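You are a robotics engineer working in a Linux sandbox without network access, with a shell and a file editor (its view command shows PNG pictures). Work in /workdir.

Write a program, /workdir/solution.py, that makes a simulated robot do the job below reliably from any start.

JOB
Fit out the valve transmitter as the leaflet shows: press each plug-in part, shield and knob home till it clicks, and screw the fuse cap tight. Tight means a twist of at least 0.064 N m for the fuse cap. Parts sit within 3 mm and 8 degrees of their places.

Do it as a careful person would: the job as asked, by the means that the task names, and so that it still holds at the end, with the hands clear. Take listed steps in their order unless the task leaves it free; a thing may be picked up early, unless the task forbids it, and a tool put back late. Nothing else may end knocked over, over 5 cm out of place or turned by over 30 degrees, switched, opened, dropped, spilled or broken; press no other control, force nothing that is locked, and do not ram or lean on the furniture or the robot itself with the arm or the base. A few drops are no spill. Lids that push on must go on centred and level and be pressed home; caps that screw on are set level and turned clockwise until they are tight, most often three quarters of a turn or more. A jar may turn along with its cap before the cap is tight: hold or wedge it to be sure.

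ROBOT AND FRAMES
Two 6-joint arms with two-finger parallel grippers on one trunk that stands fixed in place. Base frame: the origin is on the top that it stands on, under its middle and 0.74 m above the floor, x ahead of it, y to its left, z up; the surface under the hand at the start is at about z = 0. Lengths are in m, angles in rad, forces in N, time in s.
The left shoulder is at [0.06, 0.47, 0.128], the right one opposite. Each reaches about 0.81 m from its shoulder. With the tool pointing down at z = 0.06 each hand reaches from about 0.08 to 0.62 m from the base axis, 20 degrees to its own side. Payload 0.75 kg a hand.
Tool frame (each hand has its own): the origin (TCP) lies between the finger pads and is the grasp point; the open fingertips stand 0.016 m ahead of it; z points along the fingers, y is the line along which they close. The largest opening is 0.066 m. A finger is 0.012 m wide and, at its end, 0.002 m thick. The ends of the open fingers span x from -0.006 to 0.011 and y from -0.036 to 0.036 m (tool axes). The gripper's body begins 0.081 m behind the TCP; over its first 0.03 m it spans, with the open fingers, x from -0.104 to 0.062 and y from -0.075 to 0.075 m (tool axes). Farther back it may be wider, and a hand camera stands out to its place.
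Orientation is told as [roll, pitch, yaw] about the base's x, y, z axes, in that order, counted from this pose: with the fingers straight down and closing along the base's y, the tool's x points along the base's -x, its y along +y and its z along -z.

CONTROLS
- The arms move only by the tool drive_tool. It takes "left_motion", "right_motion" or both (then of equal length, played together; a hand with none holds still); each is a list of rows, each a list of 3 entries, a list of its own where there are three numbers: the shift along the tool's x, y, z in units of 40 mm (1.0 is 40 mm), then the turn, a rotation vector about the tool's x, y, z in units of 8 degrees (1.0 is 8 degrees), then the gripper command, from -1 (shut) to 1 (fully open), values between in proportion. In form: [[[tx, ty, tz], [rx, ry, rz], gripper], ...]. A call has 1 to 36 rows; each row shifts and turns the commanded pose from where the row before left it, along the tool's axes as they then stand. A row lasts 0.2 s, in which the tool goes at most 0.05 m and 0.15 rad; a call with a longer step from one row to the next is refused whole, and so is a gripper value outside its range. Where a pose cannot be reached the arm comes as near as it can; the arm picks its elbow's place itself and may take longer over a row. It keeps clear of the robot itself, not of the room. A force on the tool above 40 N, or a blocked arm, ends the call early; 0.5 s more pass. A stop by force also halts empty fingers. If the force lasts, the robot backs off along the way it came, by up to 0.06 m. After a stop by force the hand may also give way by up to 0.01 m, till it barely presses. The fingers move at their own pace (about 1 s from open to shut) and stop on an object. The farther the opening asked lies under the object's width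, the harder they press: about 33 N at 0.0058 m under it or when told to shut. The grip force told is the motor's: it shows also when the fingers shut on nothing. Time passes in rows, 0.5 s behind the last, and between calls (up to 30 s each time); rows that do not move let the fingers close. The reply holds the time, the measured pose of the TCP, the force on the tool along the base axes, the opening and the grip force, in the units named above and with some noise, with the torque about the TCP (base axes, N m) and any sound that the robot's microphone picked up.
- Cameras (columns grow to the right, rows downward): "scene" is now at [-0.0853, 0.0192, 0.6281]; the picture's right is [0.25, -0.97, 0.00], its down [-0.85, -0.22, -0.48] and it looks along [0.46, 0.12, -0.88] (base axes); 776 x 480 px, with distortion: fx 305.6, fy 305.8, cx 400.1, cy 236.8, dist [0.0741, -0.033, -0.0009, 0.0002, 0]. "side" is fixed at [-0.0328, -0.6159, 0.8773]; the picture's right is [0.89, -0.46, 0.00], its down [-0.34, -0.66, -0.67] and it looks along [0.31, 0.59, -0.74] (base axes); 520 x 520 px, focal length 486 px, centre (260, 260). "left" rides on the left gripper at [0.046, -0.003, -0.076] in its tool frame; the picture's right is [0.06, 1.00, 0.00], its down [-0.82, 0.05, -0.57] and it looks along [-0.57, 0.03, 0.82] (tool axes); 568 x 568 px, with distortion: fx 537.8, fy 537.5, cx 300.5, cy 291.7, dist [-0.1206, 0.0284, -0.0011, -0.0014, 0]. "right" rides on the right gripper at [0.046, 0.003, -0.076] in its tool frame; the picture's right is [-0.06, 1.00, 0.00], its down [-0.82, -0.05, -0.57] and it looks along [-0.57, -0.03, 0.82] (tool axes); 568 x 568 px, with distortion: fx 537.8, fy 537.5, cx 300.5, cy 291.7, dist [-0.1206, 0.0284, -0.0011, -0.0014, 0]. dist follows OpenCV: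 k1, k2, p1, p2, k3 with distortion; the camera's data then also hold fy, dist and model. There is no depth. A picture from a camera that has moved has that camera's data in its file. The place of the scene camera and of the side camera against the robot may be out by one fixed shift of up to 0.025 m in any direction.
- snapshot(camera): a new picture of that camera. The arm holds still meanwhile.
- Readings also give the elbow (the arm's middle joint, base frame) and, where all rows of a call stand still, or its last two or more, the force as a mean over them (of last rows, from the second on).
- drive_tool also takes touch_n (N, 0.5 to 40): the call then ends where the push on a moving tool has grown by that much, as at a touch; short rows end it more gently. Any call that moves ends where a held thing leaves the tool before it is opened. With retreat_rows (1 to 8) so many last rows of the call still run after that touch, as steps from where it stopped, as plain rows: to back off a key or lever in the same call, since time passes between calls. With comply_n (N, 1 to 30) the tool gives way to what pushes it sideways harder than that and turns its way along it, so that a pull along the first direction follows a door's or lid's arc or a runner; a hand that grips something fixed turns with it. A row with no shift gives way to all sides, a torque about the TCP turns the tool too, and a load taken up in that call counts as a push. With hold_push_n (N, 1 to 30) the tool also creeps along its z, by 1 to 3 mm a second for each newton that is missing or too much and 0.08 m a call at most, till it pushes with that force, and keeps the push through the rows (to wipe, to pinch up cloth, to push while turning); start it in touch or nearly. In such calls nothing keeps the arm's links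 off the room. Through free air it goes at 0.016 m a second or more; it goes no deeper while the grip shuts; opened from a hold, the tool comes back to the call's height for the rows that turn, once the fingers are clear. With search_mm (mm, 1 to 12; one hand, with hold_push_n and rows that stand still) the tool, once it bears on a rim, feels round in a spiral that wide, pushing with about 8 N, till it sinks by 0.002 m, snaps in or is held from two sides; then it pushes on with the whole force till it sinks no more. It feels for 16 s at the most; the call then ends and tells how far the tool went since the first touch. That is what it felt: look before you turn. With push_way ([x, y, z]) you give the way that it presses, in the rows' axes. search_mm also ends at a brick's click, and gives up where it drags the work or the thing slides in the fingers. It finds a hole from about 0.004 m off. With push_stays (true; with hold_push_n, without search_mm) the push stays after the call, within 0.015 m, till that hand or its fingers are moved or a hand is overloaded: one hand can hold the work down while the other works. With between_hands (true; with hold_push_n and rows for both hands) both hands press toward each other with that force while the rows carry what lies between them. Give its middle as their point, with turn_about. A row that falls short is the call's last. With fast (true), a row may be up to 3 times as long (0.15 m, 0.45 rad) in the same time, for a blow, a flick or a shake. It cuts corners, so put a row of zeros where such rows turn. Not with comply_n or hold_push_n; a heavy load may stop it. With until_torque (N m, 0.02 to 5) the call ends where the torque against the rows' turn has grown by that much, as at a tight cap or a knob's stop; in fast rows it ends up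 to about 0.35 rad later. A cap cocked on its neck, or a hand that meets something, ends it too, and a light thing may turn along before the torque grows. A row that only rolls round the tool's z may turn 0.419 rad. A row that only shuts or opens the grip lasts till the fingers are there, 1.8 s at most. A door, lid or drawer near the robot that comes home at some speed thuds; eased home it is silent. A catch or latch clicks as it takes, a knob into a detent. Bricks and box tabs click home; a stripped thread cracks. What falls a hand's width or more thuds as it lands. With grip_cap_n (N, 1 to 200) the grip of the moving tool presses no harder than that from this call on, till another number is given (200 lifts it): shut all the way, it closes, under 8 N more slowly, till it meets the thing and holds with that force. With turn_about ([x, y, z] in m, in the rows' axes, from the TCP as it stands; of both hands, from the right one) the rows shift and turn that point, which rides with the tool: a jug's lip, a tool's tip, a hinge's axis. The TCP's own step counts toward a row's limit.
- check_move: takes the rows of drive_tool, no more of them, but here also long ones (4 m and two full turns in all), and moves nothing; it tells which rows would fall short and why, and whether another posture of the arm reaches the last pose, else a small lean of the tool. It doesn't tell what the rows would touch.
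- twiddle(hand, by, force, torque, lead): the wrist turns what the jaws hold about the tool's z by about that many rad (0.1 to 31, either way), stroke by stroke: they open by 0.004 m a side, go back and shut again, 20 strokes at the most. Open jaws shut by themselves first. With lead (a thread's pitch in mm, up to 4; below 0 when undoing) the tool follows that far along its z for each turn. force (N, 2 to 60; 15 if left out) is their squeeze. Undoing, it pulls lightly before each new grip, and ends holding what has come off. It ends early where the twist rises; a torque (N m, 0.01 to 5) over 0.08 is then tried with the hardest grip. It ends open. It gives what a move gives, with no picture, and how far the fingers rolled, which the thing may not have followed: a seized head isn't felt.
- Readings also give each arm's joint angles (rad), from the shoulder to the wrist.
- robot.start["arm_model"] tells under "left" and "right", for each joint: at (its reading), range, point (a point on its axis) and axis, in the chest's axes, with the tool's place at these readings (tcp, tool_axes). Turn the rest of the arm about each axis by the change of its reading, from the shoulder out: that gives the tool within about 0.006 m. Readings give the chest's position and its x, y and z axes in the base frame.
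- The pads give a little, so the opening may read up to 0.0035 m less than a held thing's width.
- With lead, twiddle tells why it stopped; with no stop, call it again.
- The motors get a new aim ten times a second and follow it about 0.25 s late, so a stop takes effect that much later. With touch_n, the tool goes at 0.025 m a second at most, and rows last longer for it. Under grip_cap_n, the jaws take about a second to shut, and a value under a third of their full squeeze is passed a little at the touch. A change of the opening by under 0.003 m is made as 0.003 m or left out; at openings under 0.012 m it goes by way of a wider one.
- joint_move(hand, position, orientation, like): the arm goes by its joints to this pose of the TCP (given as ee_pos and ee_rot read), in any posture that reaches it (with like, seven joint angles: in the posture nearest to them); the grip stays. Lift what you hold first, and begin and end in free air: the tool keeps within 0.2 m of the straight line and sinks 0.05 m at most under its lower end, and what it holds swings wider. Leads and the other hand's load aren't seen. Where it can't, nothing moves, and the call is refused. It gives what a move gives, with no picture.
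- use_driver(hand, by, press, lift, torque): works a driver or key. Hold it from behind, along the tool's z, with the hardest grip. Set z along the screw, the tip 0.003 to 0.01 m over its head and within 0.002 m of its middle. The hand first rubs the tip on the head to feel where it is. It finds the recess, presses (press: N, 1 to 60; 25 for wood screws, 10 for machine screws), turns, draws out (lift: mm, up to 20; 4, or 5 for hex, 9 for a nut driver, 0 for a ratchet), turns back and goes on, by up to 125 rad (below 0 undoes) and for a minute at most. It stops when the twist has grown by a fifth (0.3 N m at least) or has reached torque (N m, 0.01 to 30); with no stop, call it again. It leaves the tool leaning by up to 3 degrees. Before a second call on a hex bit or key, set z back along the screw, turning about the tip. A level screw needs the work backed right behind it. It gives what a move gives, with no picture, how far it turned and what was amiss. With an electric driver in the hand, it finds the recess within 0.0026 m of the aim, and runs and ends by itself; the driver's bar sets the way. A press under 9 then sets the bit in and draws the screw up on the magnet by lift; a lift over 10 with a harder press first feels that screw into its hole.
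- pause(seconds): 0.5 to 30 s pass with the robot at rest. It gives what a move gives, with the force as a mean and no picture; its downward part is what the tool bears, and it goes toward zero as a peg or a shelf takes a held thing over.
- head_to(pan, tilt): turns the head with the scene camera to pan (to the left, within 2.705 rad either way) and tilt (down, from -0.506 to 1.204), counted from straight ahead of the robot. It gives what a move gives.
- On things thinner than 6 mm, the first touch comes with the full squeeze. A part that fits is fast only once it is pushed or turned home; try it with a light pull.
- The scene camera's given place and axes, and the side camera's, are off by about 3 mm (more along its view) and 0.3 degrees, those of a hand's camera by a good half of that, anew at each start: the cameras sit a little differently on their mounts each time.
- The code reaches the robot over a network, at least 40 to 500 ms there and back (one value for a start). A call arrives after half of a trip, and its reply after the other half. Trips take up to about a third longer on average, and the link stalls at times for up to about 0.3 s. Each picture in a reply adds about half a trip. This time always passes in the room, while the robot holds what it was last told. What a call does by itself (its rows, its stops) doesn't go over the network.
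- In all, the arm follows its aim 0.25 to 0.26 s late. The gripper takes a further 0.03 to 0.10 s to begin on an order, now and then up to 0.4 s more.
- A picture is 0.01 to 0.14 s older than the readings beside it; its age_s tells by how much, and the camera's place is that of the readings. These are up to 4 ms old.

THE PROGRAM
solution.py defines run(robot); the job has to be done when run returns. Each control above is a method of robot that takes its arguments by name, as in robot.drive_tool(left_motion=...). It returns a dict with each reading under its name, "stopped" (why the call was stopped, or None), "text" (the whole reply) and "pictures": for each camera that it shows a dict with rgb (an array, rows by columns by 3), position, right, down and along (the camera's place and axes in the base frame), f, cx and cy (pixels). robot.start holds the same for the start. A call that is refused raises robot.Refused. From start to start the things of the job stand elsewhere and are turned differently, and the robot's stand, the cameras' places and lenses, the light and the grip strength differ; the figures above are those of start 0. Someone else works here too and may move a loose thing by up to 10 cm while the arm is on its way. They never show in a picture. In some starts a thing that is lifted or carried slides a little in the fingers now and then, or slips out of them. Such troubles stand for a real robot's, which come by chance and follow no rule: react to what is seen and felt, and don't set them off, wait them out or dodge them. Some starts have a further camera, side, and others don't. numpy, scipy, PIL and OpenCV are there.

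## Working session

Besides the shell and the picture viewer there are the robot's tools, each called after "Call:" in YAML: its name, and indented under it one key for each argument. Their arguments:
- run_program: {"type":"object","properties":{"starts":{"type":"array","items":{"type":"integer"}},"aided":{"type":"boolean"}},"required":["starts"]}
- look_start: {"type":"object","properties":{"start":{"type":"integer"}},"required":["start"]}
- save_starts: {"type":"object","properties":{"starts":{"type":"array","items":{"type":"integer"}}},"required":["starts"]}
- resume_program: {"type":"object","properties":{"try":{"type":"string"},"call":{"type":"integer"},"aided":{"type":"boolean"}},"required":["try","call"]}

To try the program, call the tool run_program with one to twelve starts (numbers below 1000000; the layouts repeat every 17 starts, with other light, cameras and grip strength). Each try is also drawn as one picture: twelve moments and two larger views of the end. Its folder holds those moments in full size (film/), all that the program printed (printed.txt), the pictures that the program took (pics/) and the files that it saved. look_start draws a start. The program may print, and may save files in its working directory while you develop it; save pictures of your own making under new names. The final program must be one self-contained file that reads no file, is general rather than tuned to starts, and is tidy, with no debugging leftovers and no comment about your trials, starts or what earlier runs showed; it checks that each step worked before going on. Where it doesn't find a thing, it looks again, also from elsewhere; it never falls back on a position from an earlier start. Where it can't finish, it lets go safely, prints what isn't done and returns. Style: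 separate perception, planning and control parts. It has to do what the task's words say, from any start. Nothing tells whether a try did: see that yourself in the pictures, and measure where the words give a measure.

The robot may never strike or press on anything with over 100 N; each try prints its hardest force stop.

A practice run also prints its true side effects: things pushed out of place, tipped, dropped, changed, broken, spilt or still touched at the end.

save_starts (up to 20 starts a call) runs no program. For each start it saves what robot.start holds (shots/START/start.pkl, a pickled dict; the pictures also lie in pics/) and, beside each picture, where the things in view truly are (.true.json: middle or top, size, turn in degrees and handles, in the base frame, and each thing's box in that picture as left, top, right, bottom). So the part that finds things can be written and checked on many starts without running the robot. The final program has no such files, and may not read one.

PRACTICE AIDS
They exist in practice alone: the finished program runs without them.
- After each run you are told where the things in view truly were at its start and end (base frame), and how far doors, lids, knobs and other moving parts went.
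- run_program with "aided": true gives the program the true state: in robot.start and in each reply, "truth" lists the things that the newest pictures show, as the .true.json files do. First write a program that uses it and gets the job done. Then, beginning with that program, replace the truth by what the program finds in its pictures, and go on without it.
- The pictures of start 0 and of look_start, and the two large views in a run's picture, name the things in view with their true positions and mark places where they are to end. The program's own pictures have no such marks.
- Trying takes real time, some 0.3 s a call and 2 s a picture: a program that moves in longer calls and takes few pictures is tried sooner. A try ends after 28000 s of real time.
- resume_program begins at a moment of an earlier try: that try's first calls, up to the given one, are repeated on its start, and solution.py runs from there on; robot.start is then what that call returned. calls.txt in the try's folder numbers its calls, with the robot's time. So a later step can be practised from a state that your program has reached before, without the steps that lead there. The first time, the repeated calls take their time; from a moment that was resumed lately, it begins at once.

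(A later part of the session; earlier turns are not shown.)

Call:
run_program:
  starts: [357,358,360,361,364,369,370,372]

```text
start 357: the program ran to its end; ended at 2755 s after 1064 calls; force stops 0; side effects: none; picture: runs/055_start357/film.png
truly, at the start (base frame, m): anode cooler middle [0.233, 0.463, 0.009], turned -68.0 degrees; anode cooler middle [0.364, 0.475, 0.009], turned 40.0 degrees; cartridge fuse middle [0.209, -0.063, 0.019], turned -1.0 degrees; output valve middle [0.466, 0.317, 0.021], turned 21.0 degrees; output valve middle [0.225, 0.368, 0.018], turned -106.0 degrees; tank coil middle [0.481, 0.246, 0.015], turned 177.0 degrees; antenna relay middle [0.312, 0.423, 0.014], turned 89.0 degrees; small valve middle [0.565, -0.373, 0.01], turned 108.0 degrees; valve shield middle [0.484, -0.22, 0.016], turned 55.0 degrees; small valve middle [0.488, -0.096, 0.01], turned 81.0 degrees; valve shield middle [0.129, -0.13, 0.016], turned 157.0 degrees; small valve middle [0.129, -0.25, 0.01], turned 45.0 degrees; valve shield middle [0.395, -0.261, 0.016], turned -80.0 degrees; red crystal middle [0.336, -0.416, 0.005], turned -82.0 degrees; yellow crystal middle [0.194, -0.167, 0.005], turned -97.0 degrees; blue crystal middle [0.432, -0.157, 0.005], turned 110.0 degrees
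truly, at the end (base frame, m): anode cooler middle [0.404, 0.058, 0.153], turned 37.0 degrees; anode cooler middle [0.404, -0.008, 0.153], turned 83.0 degrees; cartridge fuse middle [0.336, 0.164, 0.069], turned 74.0 degrees; output valve middle [0.404, 0.058, 0.102], turned 68.0 degrees; output valve middle [0.404, -0.008, 0.102], turned 72.0 degrees; tank coil middle [0.404, -0.074, 0.084], turned 81.0 degrees; antenna relay middle [0.336, 0.112, 0.072], turned 180.0 degrees; small valve middle [0.342, 0.058, 0.077], turned -137.0 degrees; valve shield middle [0.342, 0.058, 0.08], turned -151.0 degrees; small valve middle [0.342, -0.058, 0.077], turned -63.0 degrees; valve shield middle [0.342, 0.0, 0.08], turned -115.0 degrees; small valve middle [0.342, 0.0, 0.077], turned -138.0 degrees; valve shield middle [0.342, -0.058, 0.08], turned -136.0 degrees; red crystal middle [0.286, 0.158, 0.064], turned 89.0 degrees; yellow crystal middle [0.286, 0.108, 0.064], turned -90.0 degrees; blue crystal middle [0.286, 0.058, 0.064], turned -90.0 degrees

start 358: the program ran to its end; ended at 2800 s after 1189 calls; force stops 0; side effects: none; picture: runs/055_start358/film.png
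truly, at the start (base frame, m): anode cooler middle [0.155, 0.091, 0.009], turned -124.0 degrees; anode cooler middle [0.297, 0.44, 0.009], turned -73.0 degrees; cartridge fuse middle [0.255, -0.497, 0.019], turned -92.0 degrees; output valve middle [0.492, 0.13, 0.018], turned 34.0 degrees; output valve middle [0.482, 0.279, 0.018], turned 102.0 degrees; tank coil middle [0.202, 0.315, 0.015], turned 167.0 degrees; antenna relay middle [0.49, 0.058, 0.014], turned -40.0 degrees; small valve middle [0.474, -0.471, 0.01], turned 149.0 degrees; valve shield middle [0.496, -0.022, 0.016], turned -171.0 degrees; small valve middle [0.418, -0.315, 0.01], turned 175.0 degrees; valve shield middle [0.152, -0.092, 0.016], turned 117.0 degrees; small valve middle [0.176, -0.195, 0.01], turned 161.0 degrees; valve shield middle [0.507, -0.292, 0.016], turned 82.0 degrees; red crystal middle [0.297, -0.502, 0.005], turned 8.0 degrees; yellow crystal middle [0.189, -0.468, 0.005], turned 82.0 degrees; blue crystal middle [0.167, -0.315, 0.005], turned -92.0 degrees
truly, at the end (base frame, m): anode cooler middle [0.404, 0.008, 0.153], turned -139.0 degrees; anode cooler middle [0.404, -0.058, 0.153], turned 3.0 degrees; cartridge fuse middle [0.336, 0.114, 0.069], turned 103.0 degrees; output valve middle [0.404, 0.008, 0.102], turned 68.0 degrees; output valve middle [0.404, -0.058, 0.102], turned 124.0 degrees; tank coil middle [0.404, -0.124, 0.084], turned 97.0 degrees; antenna relay middle [0.336, 0.062, 0.072], turned -180.0 degrees; small valve middle [0.342, 0.008, 0.077], turned -123.0 degrees; valve shield middle [0.342, 0.008, 0.08], turned -175.0 degrees; small valve middle [0.342, -0.05, 0.077], turned -139.0 degrees; valve shield middle [0.342, -0.05, 0.08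], turned 118.0 degrees; small valve middle [0.342, -0.108, 0.077], turned -72.0 degrees; valve shield middle [0.342, -0.108, 0.08], turned -135.0 degrees; red crystal middle [0.286, 0.108, 0.064], turned 90.0 degrees; yellow crystal middle [0.286, 0.058, 0.064], turned -90.0 degrees; blue crystal middle [0.286, 0.008, 0.064], turned -90.0 degrees
Trying again: the coil has been moved.
Trying again: the fingers do not get down to the relay.
Trying again: the fingers do not get down to the relay.

start 360: the program ran to its end; ended at 2349 s after 1097 calls; force stops 0; side effects: none; picture: runs/055_start360/film.png
truly, at the start (base frame, m): anode cooler middle [0.185, 0.23, 0.009], turned 105.0 degrees; anode cooler middle [0.54, 0.455, 0.009], turned 179.0 degrees; cartridge fuse middle [0.1, -0.244, 0.019], turned 165.0 degrees; output valve middle [0.495, 0.183, 0.018], turned -11.0 degrees; output valve middle [0.15, 0.076, 0.018], turned -19.0 degrees; tank coil middle [0.256, 0.367, 0.015], turned 96.0 degrees; antenna relay middle [0.178, 0.357, 0.014], turned 62.0 degrees; small valve middle [0.142, -0.182, 0.01], turned 17.0 degrees; valve shield middle [0.392, -0.276, 0.016], turned -13.0 degrees; small valve middle [0.388, -0.458, 0.01], turned 111.0 degrees; valve shield middle [0.524, -0.363, 0.016], turned -126.0 degrees; small valve middle [0.296, -0.448, 0.01], turned 66.0 degrees; valve shield middle [0.409, -0.204, 0.016], turned 81.0 degrees; red crystal middle [0.505, -0.015, 0.005], turned 18.0 degrees; yellow crystal middle [0.507, -0.135, 0.005], turned -31.0 degrees; blue crystal middle [0.399, -0.403, 0.005], turned -7.0 degrees
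truly, at the end (base frame, m): anode cooler middle [0.404, 0.008, 0.153], turned 178.0 degrees; anode cooler middle [0.404, -0.058, 0.153], turned 61.0 degrees; output valve middle [0.404, 0.008, 0.102], turned 56.0 degrees; output valve middle [0.404, -0.058, 0.102], turned -86.0 degrees; tank coil middle [0.404, -0.124, 0.084], turned 83.0 degrees; antenna relay middle [0.336, 0.062, 0.072], turned -180.0 degrees; small valve middle [0.342, -0.108, 0.077], turned -94.0 degrees; valve shield middle [0.342, 0.008, 0.08], turned 160.0 degrees; small valve middle [0.342, -0.05, 0.077], turned -138.0 degrees; valve shield middle [0.342, -0.05, 0.08], turned -172.0 degrees; small valve middle [0.342, 0.008, 0.077], turned -139.0 degrees; valve shield middle [0.342, -0.108, 0.08], turned -166.0 degrees; red crystal middle [0.286, 0.108, 0.064], turned 90.0 degrees; yellow crystal middle [0.286, 0.058, 0.064], turned -90.0 degrees; blue crystal middle [0.286, 0.008, 0.064], turned 90.0 degrees; fuse cap middle [0.336, 0.114, 0.081], turned 130.0 degrees

start 361: the program ran to its end; ended at 1577 s after 663 calls; force stops 0; side effects: none; picture: runs/055_start361/film.png
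truly, at the start (base frame, m): anode cooler middle [0.388, 0.265, 0.009], turned -55.0 degrees; anode cooler middle [0.123, 0.346, 0.009], turned 68.0 degrees; cartridge fuse middle [0.2, -0.262, 0.019], turned -118.0 degrees; output valve middle [0.454, 0.239, 0.018], turned 2.0 degrees; output valve middle [0.478, 0.356, 0.018], turned -37.0 degrees; tank coil middle [0.443, 0.053, 0.015], turned -178.0 degrees; antenna relay middle [0.138, 0.214, 0.014], turned -97.0 degrees; small valve middle [0.347, -0.143, 0.01], turned 2.0 degrees; valve shield middle [0.453, -0.038, 0.016], turned -93.0 degrees; small valve middle [0.279, -0.334, 0.011], turned 100.0 degrees; valve shield middle [0.366, -0.3, 0.016], turned -140.0 degrees; small valve middle [0.441, -0.199, 0.01], turned 89.0 degrees; valve shield middle [0.475, -0.417, 0.016], turned -76.0 degrees; red crystal middle [0.146, -0.085, 0.005], turned -175.0 degrees; yellow crystal middle [0.417, -0.409, 0.005], turned 6.0 degrees; blue crystal middle [0.455, -0.108, 0.005], turned -54.0 degrees
truly, at the end (base frame, m): anode cooler middle [0.354, 0.058, 0.153], turned 19.0 degrees; anode cooler middle [0.354, -0.008, 0.153], turned -143.0 degrees; cartridge fuse middle [0.2, -0.262, 0.019], turned -118.0 degrees; output valve middle [0.354, 0.058, 0.102], turned 38.0 degrees; output valve middle [0.354, -0.008, 0.102], turned 26.0 degrees; tank coil middle [0.354, -0.074, 0.084], turned 69.0 degrees; antenna relay middle [0.138, 0.214, 0.014], turned -97.0 degrees; small valve middle [0.347, -0.143, 0.01], turned 2.0 degrees; valve shield middle [0.453, -0.038, 0.016], turned -93.0 degrees; small valve middle [0.279, -0.334, 0.011], turned 100.0 degrees; valve shield middle [0.366, -0.3, 0.016], turned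 -140.0 degrees; small valve middle [0.387, -0.512, 0.01], turned 1.0 degrees; valve shield middle [0.475, -0.417, 0.016], turned -76.0 degrees; red crystal middle [0.146, -0.085, 0.005], turned -175.0 degrees; yellow crystal middle [0.417, -0.409, 0.005], turned 6.0 degrees; blue crystal middle [0.455, -0.108, 0.005], turned -54.0 degrees
Stopped: the small valve could not be fitted.
Not done: small valve, small valve, small valve, shield, shield, shield, relay, fuse, fuse cap, red crystal, yellow crystal, blue crystal, knob, knob

start 364: the program ran to its end; ended at 2408 s after 1010 calls; force stops 0; side effects: none; picture: runs/055_start364/film.png
truly, at the start (base frame, m): anode cooler middle [0.193, 0.178, 0.009], turned -111.0 degrees; anode cooler middle [0.593, 0.359, 0.009], turned -121.0 degrees; cartridge fuse middle [0.262, -0.468, 0.019], turned 165.0 degrees; output valve middle [0.488, 0.125, 0.018], turned -31.0 degrees; output valve middle [0.179, 0.001, 0.018], turned 17.0 degrees; tank coil middle [0.131, 0.261, 0.015], turned -173.0 degrees; antenna relay middle [0.516, 0.402, 0.014], turned 135.0 degrees; small valve middle [0.494, -0.251, 0.01], turned -154.0 degrees; valve shield middle [0.425, -0.234, 0.016], turned -110.0 degrees; small valve middle [0.53, -0.342, 0.01], turned 113.0 degrees; valve shield middle [0.147, -0.296, 0.016], turned 89.0 degrees; small valve middle [0.344, -0.432, 0.01], turned 2.0 degrees; valve shield middle [0.491, -0.108, 0.016], turned 57.0 degrees; red crystal middle [0.384, -0.357, 0.005], turned -50.0 degrees; yellow crystal middle [0.143, -0.193, 0.005], turned -105.0 degrees; blue crystal middle [0.464, -0.451, 0.005], turned 93.0 degrees
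truly, at the end (base frame, m): anode cooler middle [0.404, -0.058, 0.153], turned -51.0 degrees; anode cooler middle [0.404, 0.008, 0.153], turned -137.0 degrees; cartridge fuse middle [0.336, 0.114, 0.069], turned -15.0 degrees; output valve middle [0.404, 0.008, 0.102], turned 87.0 degrees; output valve middle [0.404, -0.058, 0.102], turned -124.0 degrees; tank coil middle [0.404, -0.124, 0.084], turned 90.0 degrees; antenna relay middle [0.336, 0.062, 0.073], turned 180.0 degrees; small valve middle [0.342, -0.108, 0.077], turned -85.0 degrees; valve shield middle [0.342, 0.008, 0.08], turned -167.0 degrees; small valve middle [0.342, -0.05, 0.077], turned -138.0 degrees; valve shield middle [0.342, -0.05, 0.08], turned -120.0 degrees; small valve middle [0.342, 0.008, 0.077], turned -139.0 degrees; valve shield middle [0.342, -0.108, 0.08], turned -148.0 degrees; red crystal middle [0.286, 0.108, 0.064], turned 89.0 degrees; yellow crystal middle [0.286, 0.058, 0.064], turned -89.0 degrees; blue crystal middle [0.286, 0.008, 0.064], turned -89.0 degrees
Trying again: the fingers do not get down to the shield.
Trying again: the fingers do not get down to the shield.
Trying again: the red crystal has been moved.

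start 369: the program ran to its end; ended at 2373 s after 960 calls; force stops 0; side effects: none; picture: runs/055_start369/film.png
truly, at the start (base frame, m): anode cooler middle [0.387, 0.492, 0.009], turned -42.0 degrees; anode cooler middle [0.201, 0.133, 0.009], turned -57.0 degrees; cartridge fuse middle [0.118, 0.023, 0.019], turned 7.0 degrees; output valve middle [0.297, 0.38, 0.018], turned 134.0 degrees; output valve middle [0.486, 0.323, 0.018], turned -45.0 degrees; tank coil middle [0.493, 0.216, 0.015], turned -95.0 degrees; antenna relay middle [0.495, 0.085, 0.014], turned 33.0 degrees; small valve middle [0.222, -0.488, 0.01], turned -81.0 degrees; valve shield middle [0.447, -0.366, 0.016], turned -143.0 degrees; small valve middle [0.48, -0.163, 0.01], turned -30.0 degrees; valve shield middle [0.535, -0.326, 0.016], turned 177.0 degrees; small valve middle [0.157, -0.301, 0.01], turned -164.0 degrees; valve shield middle [0.453, -0.227, 0.016], turned 0.0 degrees; red crystal middle [0.547, -0.432, 0.005], turned 136.0 degrees; yellow crystal middle [0.163, -0.242, 0.005], turned 176.0 degrees; blue crystal middle [0.504, -0.095, 0.005], turned -179.0 degrees
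truly, at the end (base frame, m): anode cooler middle [0.403, -0.058, 0.153], turned 168.0 degrees; anode cooler middle [0.404, 0.008, 0.153], turned -46.0 degrees; cartridge fuse middle [0.336, 0.114, 0.069], turned 52.0 degrees; output valve middle [0.404, -0.058, 0.102], turned 116.0 degrees; output valve middle [0.404, 0.008, 0.102], turned 64.0 degrees; tank coil middle [0.404, -0.124, 0.084], turned 80.0 degrees; antenna relay middle [0.336, 0.062, 0.072], turned 180.0 degrees; small valve middle [0.342, 0.008, 0.077], turned -138.0 degrees; valve shield middle [0.342, 0.008, 0.08], turned -165.0 degrees; small valve middle [0.342, -0.108, 0.077], turned -85.0 degrees; valve shield middle [0.342, -0.05, 0.08], turned -117.0 degrees; small valve middle [0.342, -0.05, 0.077], turned -139.0 degrees; valve shield middle [0.342, -0.108, 0.08], turned -106.0 degrees; red crystal middle [0.286, 0.108, 0.064], turned -90.0 degrees; yellow crystal middle [0.286, 0.058, 0.064], turned -90.0 degrees; blue crystal middle [0.286, 0.008, 0.064], turned -90.0 degrees
Trying again: the fingers do not get down to the blue crystal.

start 370: the program ran to its end; ended at 2344 s after 1126 calls; force stops 0; side effects: none; picture: runs/055_start370/film.png
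truly, at the start (base frame, m): anode cooler middle [0.268, 0.464, 0.009], turned -165.0 degrees; anode cooler middle [0.537, 0.413, 0.009], turned 129.0 degrees; cartridge fuse middle [0.193, -0.442, 0.019], turned -81.0 degrees; output valve middle [0.53, 0.279, 0.018], turned -167.0 degrees; output valve middle [0.217, 0.079, 0.018], turned -30.0 degrees; tank coil middle [0.333, 0.363, 0.015], turned -9.0 degrees; antenna relay middle [0.467, 0.283, 0.014], turned -64.0 degrees; small valve middle [0.185, -0.375, 0.01], turned 141.0 degrees; valve shield middle [0.574, -0.299, 0.016], turned 110.0 degrees; small valve middle [0.243, -0.348, 0.01], turned -27.0 degrees; valve shield middle [0.479, -0.258, 0.016], turned -177.0 degrees; small valve middle [0.424, -0.449, 0.01], turned -38.0 degrees; valve shield middle [0.197, -0.213, 0.016], turned 118.0 degrees; red crystal middle [0.506, -0.311, 0.005], turned -33.0 degrees; yellow crystal middle [0.256, -0.415, 0.005], turned -121.0 degrees; blue crystal middle [0.147, -0.029, 0.005], turned 6.0 degrees
truly, at the end (base frame, m): anode cooler middle [0.404, -0.058, 0.153], turned -43.0 degrees; anode cooler middle [0.404, 0.008, 0.153], turned 23.0 degrees; cartridge fuse middle [0.336, 0.114, 0.069], turned 133.0 degrees; output valve middle [0.404, -0.058, 0.102], turned 103.0 degrees; output valve middle [0.404, 0.008, 0.102], turned 131.0 degrees; tank coil middle [0.404, -0.124, 0.084], turned 144.0 degrees; antenna relay middle [0.336, 0.062, 0.073], turned -180.0 degrees; small valve middle [0.342, -0.05, 0.077], turned -138.0 degrees; valve shield middle [0.342, 0.008, 0.08], turned -180.0 degrees; small valve middle [0.342, -0.108, 0.077], turned -79.0 degrees; valve shield middle [0.342, -0.05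, 0.08], turned -119.0 degrees; small valve middle [0.342, 0.008, 0.077], turned -123.0 degrees; valve shield middle [0.342, -0.108, 0.08], turned 120.0 degrees; red crystal middle [0.286, 0.108, 0.064], turned -90.0 degrees; yellow crystal middle [0.286, 0.058, 0.064], turned -90.0 degrees; blue crystal middle [0.286, 0.008, 0.064], turned 90.0 degrees
Trying again: the fingers do not get down to the coil.

start 372: the program ran to its end; ended at 2223 s after 1048 calls; force stops 0; side effects: none; picture: runs/055_start372/film.png
truly, at the start (base frame, m): anode cooler middle [0.209, 0.354, 0.009], turned 175.0 degrees; anode cooler middle [0.297, 0.389, 0.009], turned 93.0 degrees; cartridge fuse middle [0.424, -0.325, 0.019], turned 20.0 degrees; output valve middle [0.207, 0.042, 0.018], turned 23.0 degrees; output valve middle [0.111, 0.143, 0.018], turned -119.0 degrees; tank coil middle [0.477, 0.214, 0.015], turned -84.0 degrees; antenna relay middle [0.465, 0.354, 0.014], turned -105.0 degrees; small valve middle [0.204, -0.302, 0.01], turned 23.0 degrees; valve shield middle [0.445, -0.503, 0.016], turned 33.0 degrees; small valve middle [0.183, -0.122, 0.01], turned 160.0 degrees; valve shield middle [0.083, -0.179, 0.016], turned -107.0 degrees; small valve middle [0.527, -0.426, 0.01], turned -60.0 degrees; valve shield middle [0.392, -0.398, 0.016], turned 86.0 degrees; red crystal middle [0.465, -0.371, 0.005], turned 65.0 degrees; yellow crystal middle [0.462, -0.272, 0.005], turned -99.0 degrees; blue crystal middle [0.287, -0.482, 0.005], turned -7.0 degrees
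truly, at the end (base frame, m): anode cooler middle [0.405, 0.008, 0.153], turned -54.0 degrees; anode cooler middle [0.404, -0.058, 0.153], turned 123.0 degrees; cartridge fuse middle [0.336, 0.114, 0.069], turned -8.0 degrees; output valve middle [0.404, -0.058, 0.102], turned -147.0 degrees; output valve middle [0.404, 0.008, 0.102], turned 69.0 degrees; tank coil middle [0.404, -0.124, 0.084], turned 90.0 degrees; antenna relay middle [0.336, 0.062, 0.072], turned 180.0 degrees; valve shield middle [0.342, 0.008, 0.08], turned -134.0 degrees; small valve middle [0.342, -0.108, 0.077], turned -138.0 degrees; valve shield middle [0.342, -0.05, 0.08], turned -69.0 degrees; small valve middle [0.342, 0.008, 0.077], turned -139.0 degrees; valve shield middle [0.342, -0.108, 0.08], turned -165.0 degrees; red crystal middle [0.286, 0.108, 0.064], turned 90.0 degrees; yellow crystal middle [0.286, 0.058, 0.064], turned -90.0 degrees; blue crystal middle [0.286, 0.008, 0.064], turned -90.0 degrees; fuse cap middle [0.336, 0.114, 0.081], turned 119.0 degrees
```

```bash
cd /workdir; awk '/^STEP 5/{f=1} f' runs/055_start361/out.txt | grep -v -E "settle|^travel|in hand|slide" | cut -c1-210 | sed 's/  */ /g' | head -70; ls runs/055_start361/*.pkl
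```

```text
STEP 5 small valve #297 clicks 0
MOVE #297 t=770.6 small valve lying [ 438. -199.9 10.8] right tau 45 [11. 0. 30.9] -> fitted [292.7 57.7 56.5] cost 14.55 37.0 37.0 cpu 154
 track [0. 2.2 2.1 1.8] [array([ 0., -0., -0.]), array([-12.2, 9.1, -31.6]), array([-12.4, 10.2, -23.8]), array([-12.7, 9.9, -27.7])]
 before grasp 0.0 0.008 [-0. 0. -0. 0. 0. 0.]
 track [0. 2.2 2.1 1.8] [array([ 0., -0., -0.]), array([-12.2, 9.1, -31.6]), array([-12.4, 10.2, -23.8]), array([-12.7, 9.9, -27.7])]
 track [0.6 5.6 4.3 5.3] [array([-0. , -0.4, -0.4]), array([13.4, -0.7, 31.8]), array([14.1, 2.2, 24.2]), array([14.1, 0.7, 28.7])]
 track [1.4 6.1 6.4 6.1] [array([ 1. , 3.4, -0.3]), array([-12.7, 11.9, -32.9]), array([-13.1, 12.5, -29.5]), array([-13.4, 13.6, -25.3])]
 way round small valve -0.283 0.716 1.059
 examine small valve 1.059 3
MOVE #304 t=797.8 small valve lying [ 491.4 -270.5 9.9] right tau 40 [10. 0. 30.9] -> fitted [292.7 57.7 56.5] cost 12.953 37.0 37.0 cpu 160
 track [43.8 50.1 49.3 50.7] [array([-0.2, -0.5, -0.6]), array([ 6.9, -3.4, -0.4]), array([ 3.9, -2.6, 2.1]), array([ 7.6, -3.5, -1.7])]
 before grasp 0.507 1.048 [ -0.4 -1.3 -8.4 -29.6 -2.4 0. ]
 track [43.8 50.1 49.3 50.7] [array([-0.2, -0.5, -0.6]), array([ 6.9, -3.4, -0.4]), array([ 3.9, -2.6, 2.1]), array([ 7.6, -3.5, -1.7])]
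 track [50.8 52.8 50.5 45.9] [array([ 4. , -1.7, -1.4]), array([ 4.1, -1.8, -2.7]), array([ 4.1, -1.8, -1.4]), array([ 3.6, -2. , -7. ])]
 track [57.6 57.4 56.3 57.1] [array([ 5.1, -2.1, -0.7]), array([ 5.4, -2.2, -0.7]), array([ 5.4, -2.2, -1.5]), array([ 5.3, -2.3, 0.1])]
 way round small valve 0.396 1.219 1.127
 examine small valve 1.219 3
MOVE #310 t=820.3 small valve lying [ 496.1 -272.7 10.4] right tau 40 [10. 0. 30.9] -> fitted [292.7 57.7 56.5] cost 12.956 37.0 37.0 cpu 166
 track [35.1 49. 49.3 48.4] [array([-1.3, 0.7, -0. ]), array([ 2.5, -1.1, 0.5]), array([ 3. , -1.5, 1.8]), array([ 3.8, -1.2, -1.4])]
 before grasp 0.493 1.021 [-0.2 0.5 -3.3 31.5 -1.6 -0.4]
 track [35.1 49. 49.3 48.4] [array([-1.3, 0.7, -0. ]), array([ 2.5, -1.1, 0.5]), array([ 3. , -1.5, 1.8]), array([ 3.8, -1.2, -1.4])]
 track [50.7 46.2 50.5 43.6] [array([-0.5, 0.4, -0.6]), array([-0.7, 0.2, -3.3]), array([-0.5, 0.4, -0.5]), array([-1. , 0.1, -6.2])]
 track [54.3 53.9 53. 55.7] [array([0. , 0.1, 0.3]), array([-0. , 0.1, 0.3]), array([ 0. , 0.2, -0.5]), array([-0. , 0. , 1.1])]
 way round small valve 0.409 1.183 1.013
 examine small valve 1.183 3
 shut 19.3 21.0 [-0.6 -0.8 -0.3] [-0. -0.9 0.4]
 ADAPT [-2.3 -0.1 3.2 -3.6 -3.7 -2.7]
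 let go
MOVE #337 t=889.7 small valve lying [ 388.4 -520.9 10.5] right tau 40 [10. 0. 30.9] -> fitted [292.7 57.7 56.5] cost 12.841 37.0 37.0 cpu 176
 track [45.1 51.1 49.5 52.8] [array([ 0.1, -0.5, 0.3]), array([-0. , 6.2, 0.1]), array([0.1, 6.2, 1.8]), array([-0.1, 6. , -1. ])]
 before grasp 0.528 1.067 [ -0. -0.3 -6. -18.1 -4. 0.1]
 track [45.1 51.1 49.5 52.8] [array([ 0.1, -0.5, 0.3]), array([-0. , 6.2, 0.1]), array([0.1, 6.2, 1.8]), array([-0.1, 6. , -1. ])]
 track [46.7 46.6 46.9 46.5] [array([ 0.2, 4. , -0.3]), array([ 0.2, 4.2, -0.3]), array([ 0.1, 4.2, -1.1]), array([0.3, 4.3, 0.5])]
 track [56.7 56.6 55.2 56.4] [array([0.1, 4.5, 0.1]), array([0.1, 4.7, 0. ]), array([ 0.1, 4.7, -0.7]), array([0.1, 4.7, 0.9])]
 way round small valve 0.493 1.202 1.126
 examine small valve 1.202 3
MOVE #344 t=907.1 small valve lying [ 388.5 -516.5 10.7] right tau 40 [10. 0. 30.9] -> fitted [292.7 57.7 56.5] cost 12.857 37.0 37.0 cpu 181
 track [49.9 50. 48. 51.4] [array([-0.4, -0.3, 0.2]), array([-0.5, 0.3, 0. ]), array([-0.1, 0.4, 2.4]), array([-0.6, 0.8, -0.8])]
 before grasp 0.499 1.034 [ 0.3 0.5 0.3 2.7 -3.8 -0. ]
 way round small valve 0.06 1.022 0.98
 shut 19.3 21.0 [-0.6 0.6 -0.2] [-0.4 0.4 -0.1]
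 ADAPT [-2. -0. 2.2 -3.2 3.3 -2.7]
 let go
MOVE #366 t=951.4 small valve lying [ 388.3 -520. 10.5] right tau 40 [10. 0. 30.9] -> fitted [292.7 57.7 56.5] cost 12.841 37.0 37.0 cpu 188
 track [43.3 49.6 48.5 49.9] [array([ 0.3, -1. , 0. ]), array([0.3, 6.2, 0. ]), array([0.4, 7. , 2. ]), array([ 0.2, 5.6, -1.1])]
 before grasp 0.499 0.992 [ -0.1 -0.7 -5.6 -20.1 -3.7 0.1]
 track [43.3 49.6 48.5 49.9] [array([ 0.3, -1. , 0. ]), array([0.3, 6.2, 0. ]), array([0.4, 7. , 2. ]), array([ 0.2, 5.6, -1.1])]
 track [49.9 48.4 47.5 47. ] [array([ 0.3, 2.5, -0.4]), array([ 0.3, 2.7, -0.4]), array([ 0.2, 2.6, -1.3]), array([0.4, 2.7, 0.6])]
 track [57. 56.9 56.6 56.6] [array([ 0.4, 3.5, -0.1]), array([ 0.4, 3.7, -0.1]), array([ 0.4, 3.7, -0.9]), array([0.4, 3.6, 0.8])]
 way round small valve 0.546 1.223 1.099
 examine small valve 1.223 3
MOVE #373 t=968.9 small valve lying [ 388.6 -516.8 10.9] right tau 40 [10. 0. 30.9] -> fitted [292.7 57.7 56.5] cost 12.85 37.0 37.0 cpu 193
 track [49.6 49.5 48.9 50. ] [array([-0.2, -0.5, 0.1]), array([-0.2, 0.1, -0. ]), array([0.1, 0.1, 2.1]), array([-0.3, 0.1, -1. ])]
 before grasp 0.496 1.009 [ 0.2 0.2 0.5 0.9 -3.5 -0. ]
 shut 19.3 21.0 [ 0.4 -0.1 0.4] [0.3 0. 0.4]
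 ADAPT [-2.6 -0.1 1.7 -1. 2.4 -5.3]
 let go
MOVE #395 t=1013.4 small valve lying [ 386.4 -519.1 10.5] right tau 40 [10. 0. 30.9] -> fitted [292.7 57.7 56.5] cost 12.842 37.0 37.0 cpu 200
 track [45. 51.6 48.8 45. ] [array([ 0.2, -0.3, 0.1]), array([0.1, 6.3, 0.2]), array([0.3, 5.9, 2.8]), array([ 0.1, 0.4, -1.2])]
 before grasp 0.516 1.053 [ 0.1 0. -6.3 4. -3.9 -0. ]
 track [45. 51.6 48.8 45. ] [array([ 0.2, -0.3, 0.1]), array([0.1, 6.3, 0.2]), array([0.3, 5.9, 2.8]), array([ 0.1, 0.4, -1.2])]
 track [48.6 48.6 47.4 47.2] [array([ 0.5, 3.7, -0.1]), array([ 0.5, 3.8, -0.1]), array([ 0.4, 3.8, -1. ]), array([0.6, 3.9, 1. ])]
 track [54.7 55.7 56.5 54.2] [array([0.1, 4.6, 0.3]), array([0.2, 4.9, 0.4]), array([0.2, 4.8, 1.2]), array([ 0.2, 4.9, -0.4])]
 way round small valve 0.525 1.203 1.095
 examine small valve 1.203 3
MOVE #402 t=1031.5 small valve lying [ 386.7 -514.7 10.9] right tau 40 [10. 0. 30.9] -> fitted [292.7 57.7 56.5] cost 12.845 37.0 37.0 cpu 206
 track [50.6 50.3 48.6 50.8] [array([-0. , -0.2, 0.2]), array([-0.1, 0.9, 0. ]), array([0.1, 0.6, 1.8]), array([-0.2, 0.7, -1. ])]
 before grasp 0.506 1.033 [ 0.2 0.1 0.2 3.5 -3.9 -0. ]
 shut 19.3 21.0 [-0.2 0.1 0.1] [-0. -0. 0.2]
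 ADAPT [-2.4 0. 1.8 -5.7 -1.1 -2.3]
runs/055_start361/pics.pkl
runs/055_start361/state0.pkl
runs/055_start361/state1.pkl
runs/055_start361/state2.pkl
runs/055_start361/state3.pkl
runs/055_start361/state4.pkl
runs/055_start361/state5.pkl
```

```bash
cd /workdir && cat src/p_routes.py
```

```text
# ======================================================================
# Planning: which part to move, with which hand, and where to
# ======================================================================

PARKED = {"left": np.array([0.0, -0.35, 1.55, 0, 1.7, 0]), "right": np.array([-0.3, -0.35, 1.55, 0, 1.7, 0])}
MOVE_COST = 7.0
AWKWARD, TOO_AWKWARD = 9.0, 14.0
NUDGE_LENGTH, MOST_NUDGES, TIGHT_PUSH = 0.032, 10, 20.0
SWERVE_COST = 5.0       # a standing part swerves from a finger that pushes it, which it cannot do in a pinch
STANDS_ALONE = ("shield", "cooler", "fuse cap", "knob")
LEANING = shift(z=0.004) @ spin(Y, 40 * DEG)    # how a flat part that is held by its faces is set down to fall on one


@dataclass
class Move:
    """One part taken up by one arm and put down again; cost is that of its whole way to its seat."""
    part: Part
    side: str
    grasp: np.ndarray
    width: float
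    start: Stance
    place: Place
    end: Stance
    cost: float
    pick_cost: float


@dataclass
class Nudge:
    """One part slid along the table: pushed by the shut fingertips or by one of the open fingers, or pinched and drawn."""
    part: Part
    side: str
    tool: np.ndarray
    opening: float
    is_pinch: bool
    run: np.ndarray
    cost: float


class Planner:
    def __init__(self, bench):
        self.bench = bench
        self.open_seats = leaflet_steps()
        self.setbacks = []      # (side, tool pose) pairs at which something went wrong
        self.nudges = Counter()
        self.brought_out = []   # parts that were moved so that their ends could be seen

    def spaces(self, without=(), filled=()):
        """Each arm's free space, leaving out some parts, and as it will be once some seats are filled."""
        calibration = self.bench.calibration
        solids = self.bench.solids(without)
        solids += [solid for seat in filled for solid in part_solids(KINDS[seat.kind], seat.pose(self.bench.chassis))]
        return [FreeSpace(calibration.kinematics[side], calibration.offsets[side], 0.0, solids, PARKED[OTHER_SIDE[side]])
                for side in SIDES]

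    def accesses(self, spaces, kind, place):
        return [Access(space, kind, place, grasps_of(kind.name), self.setbacks) for space in spaces]

    def seat_place(self, seat):
        lowest = seat.depth + 0.002 if KINDS[seat.kind].pins or seat.kind == "fuse" else 0.002
        return Place(seat.pose(self.bench.chassis), "fitted", seat.lift, lowest, seat=seat)

    def present_place(self, part):
        if part.seat:
            return replace(self.seat_place(part.seat), pose=part.pose, slant=0.3)
        return Place(part.pose, part.posture, 0.016 * (part.posture == "racked"), slant=0.55)

    def free_spots(self, part, count=9):
        """Well spread spots on the table with room all round."""
        bench = self.bench
        points = bench.open_table(0.02)
        solids = bench.solids([part]) + STAND_SOLIDS
        room = np.min([solid.distance(points) for solid in solids], axis=0) - (part.kind.height / 2 + part.kind.pins) * MM
        reach = np.min([np.linalg.norm((points - SHOULDER[side])[:, :2], axis=1) for side in SIDES], axis=0)
        merit = np.minimum(room, 0.05) - 0.1 * np.abs(reach - 0.33)
        merit[(room < 0.015) | (reach < 0.2) | (points[:, X] < 0.1) | (np.abs(points[:, Y]) > 0.53)] = -1
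        spots = []
        while len(spots) < count and merit.max() > -1:
            spots.append(points[merit.argmax()] * (1, 1, 0))
            merit[np.linalg.norm((points - spots[-1])[:, :2], axis=1) < 0.11] = -1
        return spots

    def resting_places(self, part):
        """Where a part can be put down to be taken up in another way."""
        kind, bench, places = part.kind, self.bench, []
        for spot in self.free_spots(part):
            places += [Place(shift(*spot) @ spin(Z, turn) @ resting_pose(kind, "lying"), "lying", cost=0.5)
                       for turn in np.arange(12) * 30 * DEG]
            if kind.name in STANDS_ALONE:
                places.append(Place(shift(*spot), "standing", cost=0.5))
        others = [other for other in bench.parts if other is not part]
        for x, y, rim in RACK_HOLES.get(kind.name, ()):
            pose = bench.chassis @ shift(x * MM, y * MM, (RACK_FLOOR + kind.pins) * MM)
            if all(other.solids()[0].distance(pose[:3, 3]) > max(kind.half) * MM + 0.008 for other in others):
                depth = (rim - RACK_FLOOR) * MM
                turns = [0] if kind.is_round else np.arange(0, 360 / len(like_turns(kind)), 15) * DEG
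                places += [Place(pose @ spin(Z, turn), "racked", depth, depth + (2 - kind.pins) * MM, 4.0) for turn in turns]
        return places

    def route(self, part, seat, places=(), filled=None):
        """The first move on the best way to a seat, if need be by way of the places; None if there is no way.

        With `filled`, the seats that will be taken by then, the part only goes to one of the places for now.
        """
        kind, grasps, spaces = part.kind, grasps_of(part.kind.name), self.spaces([part])
        goal = self.seat_place(seat)
        source = self.accesses(spaces, kind, self.present_place(part))
        stops = [self.accesses(spaces if filled is None else self.spaces([part], filled), kind, goal)]
        stops += [self.accesses(spaces, kind, place) for place in places]
        places = [goal, *places]
        for own, final in zip(source, stops[0]):
            own.check(np.isfinite(final.costs) if len(places) == 1 else None)
            final.check(np.isfinite(own.costs) if len(places) == 1 else None)
        taking = np.array([access.costs for access in source]) + grasps.costs + MOVE_COST
        while True:
            at = np.array([[access.costs for access in stop] for stop in stops])
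            extra = np.array([place.cost for place in places])
            onward = np.r_[0, np.full(len(places) - 1, np.inf)]
            putting = at + np.where(np.arange(len(places))[:, None, None] == 0, grasps.press_costs, 0)
            for _ in range(3):
                holding = (putting + onward[:, None, None]).min(0)
                onward[1:] = ((at + grasps.costs + holding).min((1, 2)) + MOVE_COST + extra)[1:]
            ending = putting + onward[:, None, None]
            first = taking + ending[(filled is not None):].min(0, initial=np.inf)
            if not np.isfinite(first.min()):
                return None
            arm, grasp = np.unravel_index(first.argmin(), first.shape)
            legs = [((filled is not None) + ending[(filled is not None):, arm, grasp].argmin(), arm, grasp)]
            used = [stops[legs[0][0]][arm]]
            while legs[-1][0] != 0 and len(legs) < 5:
                stop = legs[-1][0]
                next_arm, next_grasp = np.unravel_index((at[stop] + grasps.costs + ending.min(0)).argmin(), first.shape)
                legs.append((ending[:, next_arm, next_grasp].argmin(), next_arm, next_grasp))
                used += [stops[stop][next_arm], stops[legs[-1][0]][next_arm]]
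            unchecked = [access for access in used if not access.checked]
            if not unchecked:
                return Move(part, SIDES[arm], grasps.poses[grasp], grasps.widths[grasp], source[arm].stance(grasp),
                            places[legs[0][0]], used[0].stance(grasp), first.min(), taking[arm, grasp] - MOVE_COST)
            for access in set(unchecked):
                access.check()

    def redirect(self, move, grasp, places):
        """The move as it has to be if the part is really held in this grasp, to the best of the places; or None."""
        grasps = Grasps(grasp[None], np.array([move.width]), np.zeros(1), np.zeros(1))
        space = self.spaces([move.part])[SIDES.index(move.side)]
        options = [(Access(space, move.part.kind, place, grasps, self.setbacks), place) for place in places]
        for access, _ in options:
            access.check()
        options = [(access, place) for access, place in options if np.isfinite(access.costs[0])]
        if not options:
            return None
        access, place = min(options, key=lambda option: option[0].costs[0] + option[1].cost)
        return replace(move, grasp=grasp, place=place, end=access.stance(0))

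    def way_to_table(self, move, grasp):
        """As redirect, to anywhere on the table, and from as little above it as will do."""
        places = [place for place in self.resting_places(move.part) if place.posture != "racked"]
        choices = [[replace(place, pose=shift(z=drop) @ place.pose, slant=0.3) for place in places]
                   for drop in (0, 0.004, 0.01, 0.02)]
        if move.part.kind.is_flat:
            choices.append([Place(shift(*spot) @ spin(Z, turn) @ LEANING, "leaning", slant=0.75)
                            for spot in self.free_spots(move.part) for turn in np.arange(12) * 30 * DEG])
        return next(filter(None, (self.redirect(move, grasp, choice) for choice in choices)), None)

    def pick_cost(self, part, without=(), filled=(), moved=(0, 0, 0)):
        """How awkward it is at best to take a part up, if need be once it is moved by so much."""
        place = replace(self.present_place(part), pose=shift(*moved) @ self.present_place(part).pose)
        accesses = self.accesses(self.spaces([part, *without], filled), part.kind, place)
        for access in accesses:
            access.check()
        return min((access.costs + access.grasps.costs).min() for access in accesses)

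    def pressing(self, part):
        """The side and the tool pose for pressing on top of a part; None if neither arm gets there."""
        presses = presses_of(part.kind)
        accesses = [Access(space, part.kind, Place(part.pose, part.posture), presses) for space in self.spaces([part])]
        for access in accesses:
            access.check()
        costs = np.array([access.costs + presses.costs for access in accesses])
        arm, press = np.unravel_index(costs.argmin(), costs.shape)
        if not np.isfinite(costs.min()):
            return None
        return SIDES[arm], accesses[arm].stance(press).pose @ presses.poses[press]

    def seats_for(self, part):
        """The open seats at which a part is to be tried next."""
        seats = [seat for seat in self.open_seats if seat.kind == part.kind.name]
        if part.kind.name not in PAIRED:
            return seats[:1]
        return [seat for seat in seats if part.misfits[seat] == min(part.misfits[other] for other in seats)]

    def put_aside(self, part):
        """A move that takes a part to somewhere from where it can be fitted when its turn comes."""
        turn = [seat.kind for seat in self.open_seats].index(part.kind.name)
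        return self.route(part, self.open_seats[turn], self.resting_places(part), self.open_seats[:turn])

    def push_costs(self, spaces, tools, run, opening, is_pinch):
        """How badly it suits to set the fingers down at each of the tool poses and push; above TIGHT_PUSH if not at all."""
        before, after = spaces
        gaps, guard_gaps = np.full(len(tools), 0.003), np.full(len(tools), 0.009)
        for space, share, height in ((before, 0, 0), (after, 1, 0), (before, 0, 0.015), (before, 0, 0.03), (after, 1, 0.03)):
            left = np.flatnonzero(gaps > -0.006)
            q = space.kinematics.joints(shift(*share * run) @ lifted(tools[left], height, is_pinch))
            gaps[left] = np.min([gaps[left], space.clearance(q, opening), space.joint_room(q) / 12], axis=0)
            guard_gaps[left] = np.minimum(guard_gaps[left], space.guard_gap(np.nan_to_num(q)))
        costs = 6 - 700 * gaps - 400 * guard_gaps + 0.5 * tools[:, Z, Z] + setback_costs(before.side, tools, self.setbacks)
        return costs + TIGHT_PUSH * (gaps < LEAST_GAP)

    def ways_to_push(self, part, run):
        """For each arm and fingertip, the best way to push a part by this much that a narrowing search finds."""
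        random, (least, most) = np.random.default_rng(self.nudges[part.kind.name]), TOUCH_RANGE
        for spaces, aside in itertools.product(zip(self.spaces(), self.spaces([part])), (0, -1, 1)):
            choices, opening = random.uniform(least, most, (4000, 6)), abs(aside) * FULL_OPENING
            for spread in (0.12, 0.07, 0.04, 0.02):
                tools = touches_of(part, run, choices, aside)
                costs = self.push_costs(spaces, tools, run, opening, False) + choices[:, :3] ** 2 @ (3, 1e4, 8)
                best = np.argsort(costs)[:16]
                choices = random.normal(np.repeat(choices[best], 30, 0), spread * np.minimum(most - least, 2))
                choices = np.clip(choices, least, most)
            if costs.min() < TIGHT_PUSH:
                yield Nudge(part, spaces[0].side, tools[best[0]], opening, False, run, costs.min())

    def ways_to_draw(self, part, runs):
        """For each arm and each of the runs, the best way to pinch a standing part and draw it along."""
        opening = 2 * max(part.kind.half) * MM + 0.012
        tools = pinches_of(part, opening)
        flaws = 5 * tools[:, Z, Y] ** 2
        for spaces in zip(self.spaces(), self.spaces([part])):
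            best = np.argsort(self.push_costs(spaces, tools, np.zeros(3), opening, True) + flaws)[:200]
            for index, run in enumerate(runs):
                costs = self.push_costs(spaces, tools[best], run, opening, True) + flaws[best]
                if costs.min() < TIGHT_PUSH:
                    yield index, Nudge(part, spaces[0].side, tools[best[costs.argmin()]], opening, True, run, costs.min())

    def outlook(self, part, run):
        """How badly a part is placed for taking it up after a push, or after a few more that go the same way."""
        balls, solids = part_balls(part.kind, part.pose), self.bench.solids([part]) + STAND_SOLIDS
        shares = np.array([0, 0.3, 1, 1.5, 2, 2.5, 3, 3.5, 4])
        gaps = gap_to_solids(balls[:, :3] + shares[:, None, None] * run, balls[:, 3], solids, np.ones(len(shares)))
        free = shares[np.minimum.accumulate(gaps) > min(gaps[0], 0.004) - 0.001].max()
        awkward = 2 * TOO_AWKWARD
        for pushes in range(1, int(free) + 1):
            if awkward > AWKWARD + 3 * pushes:
                awkward = min(awkward, self.pick_cost(part, moved=0.8 * pushes * run) + 4 * (pushes - 1))
        is_lost = awkward > TOO_AWKWARD and run[X] < 0 and part.middle[X] < 0.1     # the arms do not reach behind them
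        return awkward / 3 - 30 * gaps[1:3].sum() if free >= 1 and not is_lost else np.inf

    def nudge(self, part):
        """A way to push a part to where it is easier to take up; None if there is none."""
        self.nudges[part.kind.name] += 1
        if part.posture == "racked" or self.nudges[part.kind.name] > MOST_NUDGES:
            return None
        runs = NUDGE_LENGTH * spin(Z, np.arange(16) * np.pi / 8)[:, :3, X]
        outlooks = [self.outlook(part, run) for run in runs]
        options = [(np.inf, None)]
        if part.posture == "standing":
            options += [(outlooks[index] + nudge.cost - SWERVE_COST, nudge)
                        for index, nudge in self.ways_to_draw(part, runs)]
        for index in np.argsort(outlooks):
            if outlooks[index] + 1.5 < min(cost for cost, _ in options):
                options += [(outlooks[index] + nudge.cost, nudge) for nudge in self.ways_to_push(part, runs[index])]
        return min(options, key=lambda option: option[0])[1]

    def make_room(self, part):
        """A move that takes away a neighbour which keeps the hand from a part, or else a nudge of the part itself."""
        others = [other for other in self.bench.loose_parts() if other is not part]
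        others.sort(key=lambda other: other.solids()[0].distance(part.middle))
        count = next((count for count in range(4) if self.pick_cost(part, others[:count]) < TOO_AWKWARD), None)
        if count == 0:
            return None
        return next(filter(None, map(self.put_aside, others[:count or 0][::-1])), None) or self.nudge(part)

    def rescue(self, move):
        """A move that gets a part away before the given move would shut it in."""
        loose = self.bench.loose_parts()
        for part in loose:
            if part is not move.part and np.linalg.norm((part.middle - move.end.pose[:3, 3])[:2]) < 0.2:
                later = self.pick_cost(part, loose, [move.place.seat])
                if later > AWKWARD and self.pick_cost(part, loose) <= later - 3:
                    rescue = self.make_room(part) or self.put_aside(part)
                    if rescue:
                        return rescue
        return None

    def bring_out(self, part):
        """A move that lays a part in the open, if its foot cannot be told from its top where it lies now."""
        if part.posture != "lying" or part.kind.marks is None or part.certainty > 0.1 or part in self.brought_out:
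            return None
        self.brought_out.append(part)
        return self.put_aside(part)

    def next_move(self):
        """The next move towards the leaflet's first open step; None if there is none."""
        for part in self.bench.loose_parts():
            if part.seat or self.bench.is_on_deck(part):
                return self.put_aside(part)
        parts = [part for part in self.bench.loose_parts() if part.kind.name == self.open_seats[0].kind]
        pairs = [(part, self.seats_for(part)[0]) for part in parts]
        moves = [self.route(part, seat) for part, seat in pairs]
        if min((move.cost for move in moves if move), default=np.inf) > 2 * MOVE_COST + AWKWARD:
            moves = [self.route(part, seat, self.resting_places(part)) for part, seat in pairs]
        move = min(filter(None, moves), key=lambda candidate: candidate.cost, default=None)
        if move is None or move.pick_cost > TOO_AWKWARD:
            return next(filter(None, map(self.make_room, parts)), move)
        return move.place.seat and (self.bring_out(move.part) or self.rescue(move)) or move
```

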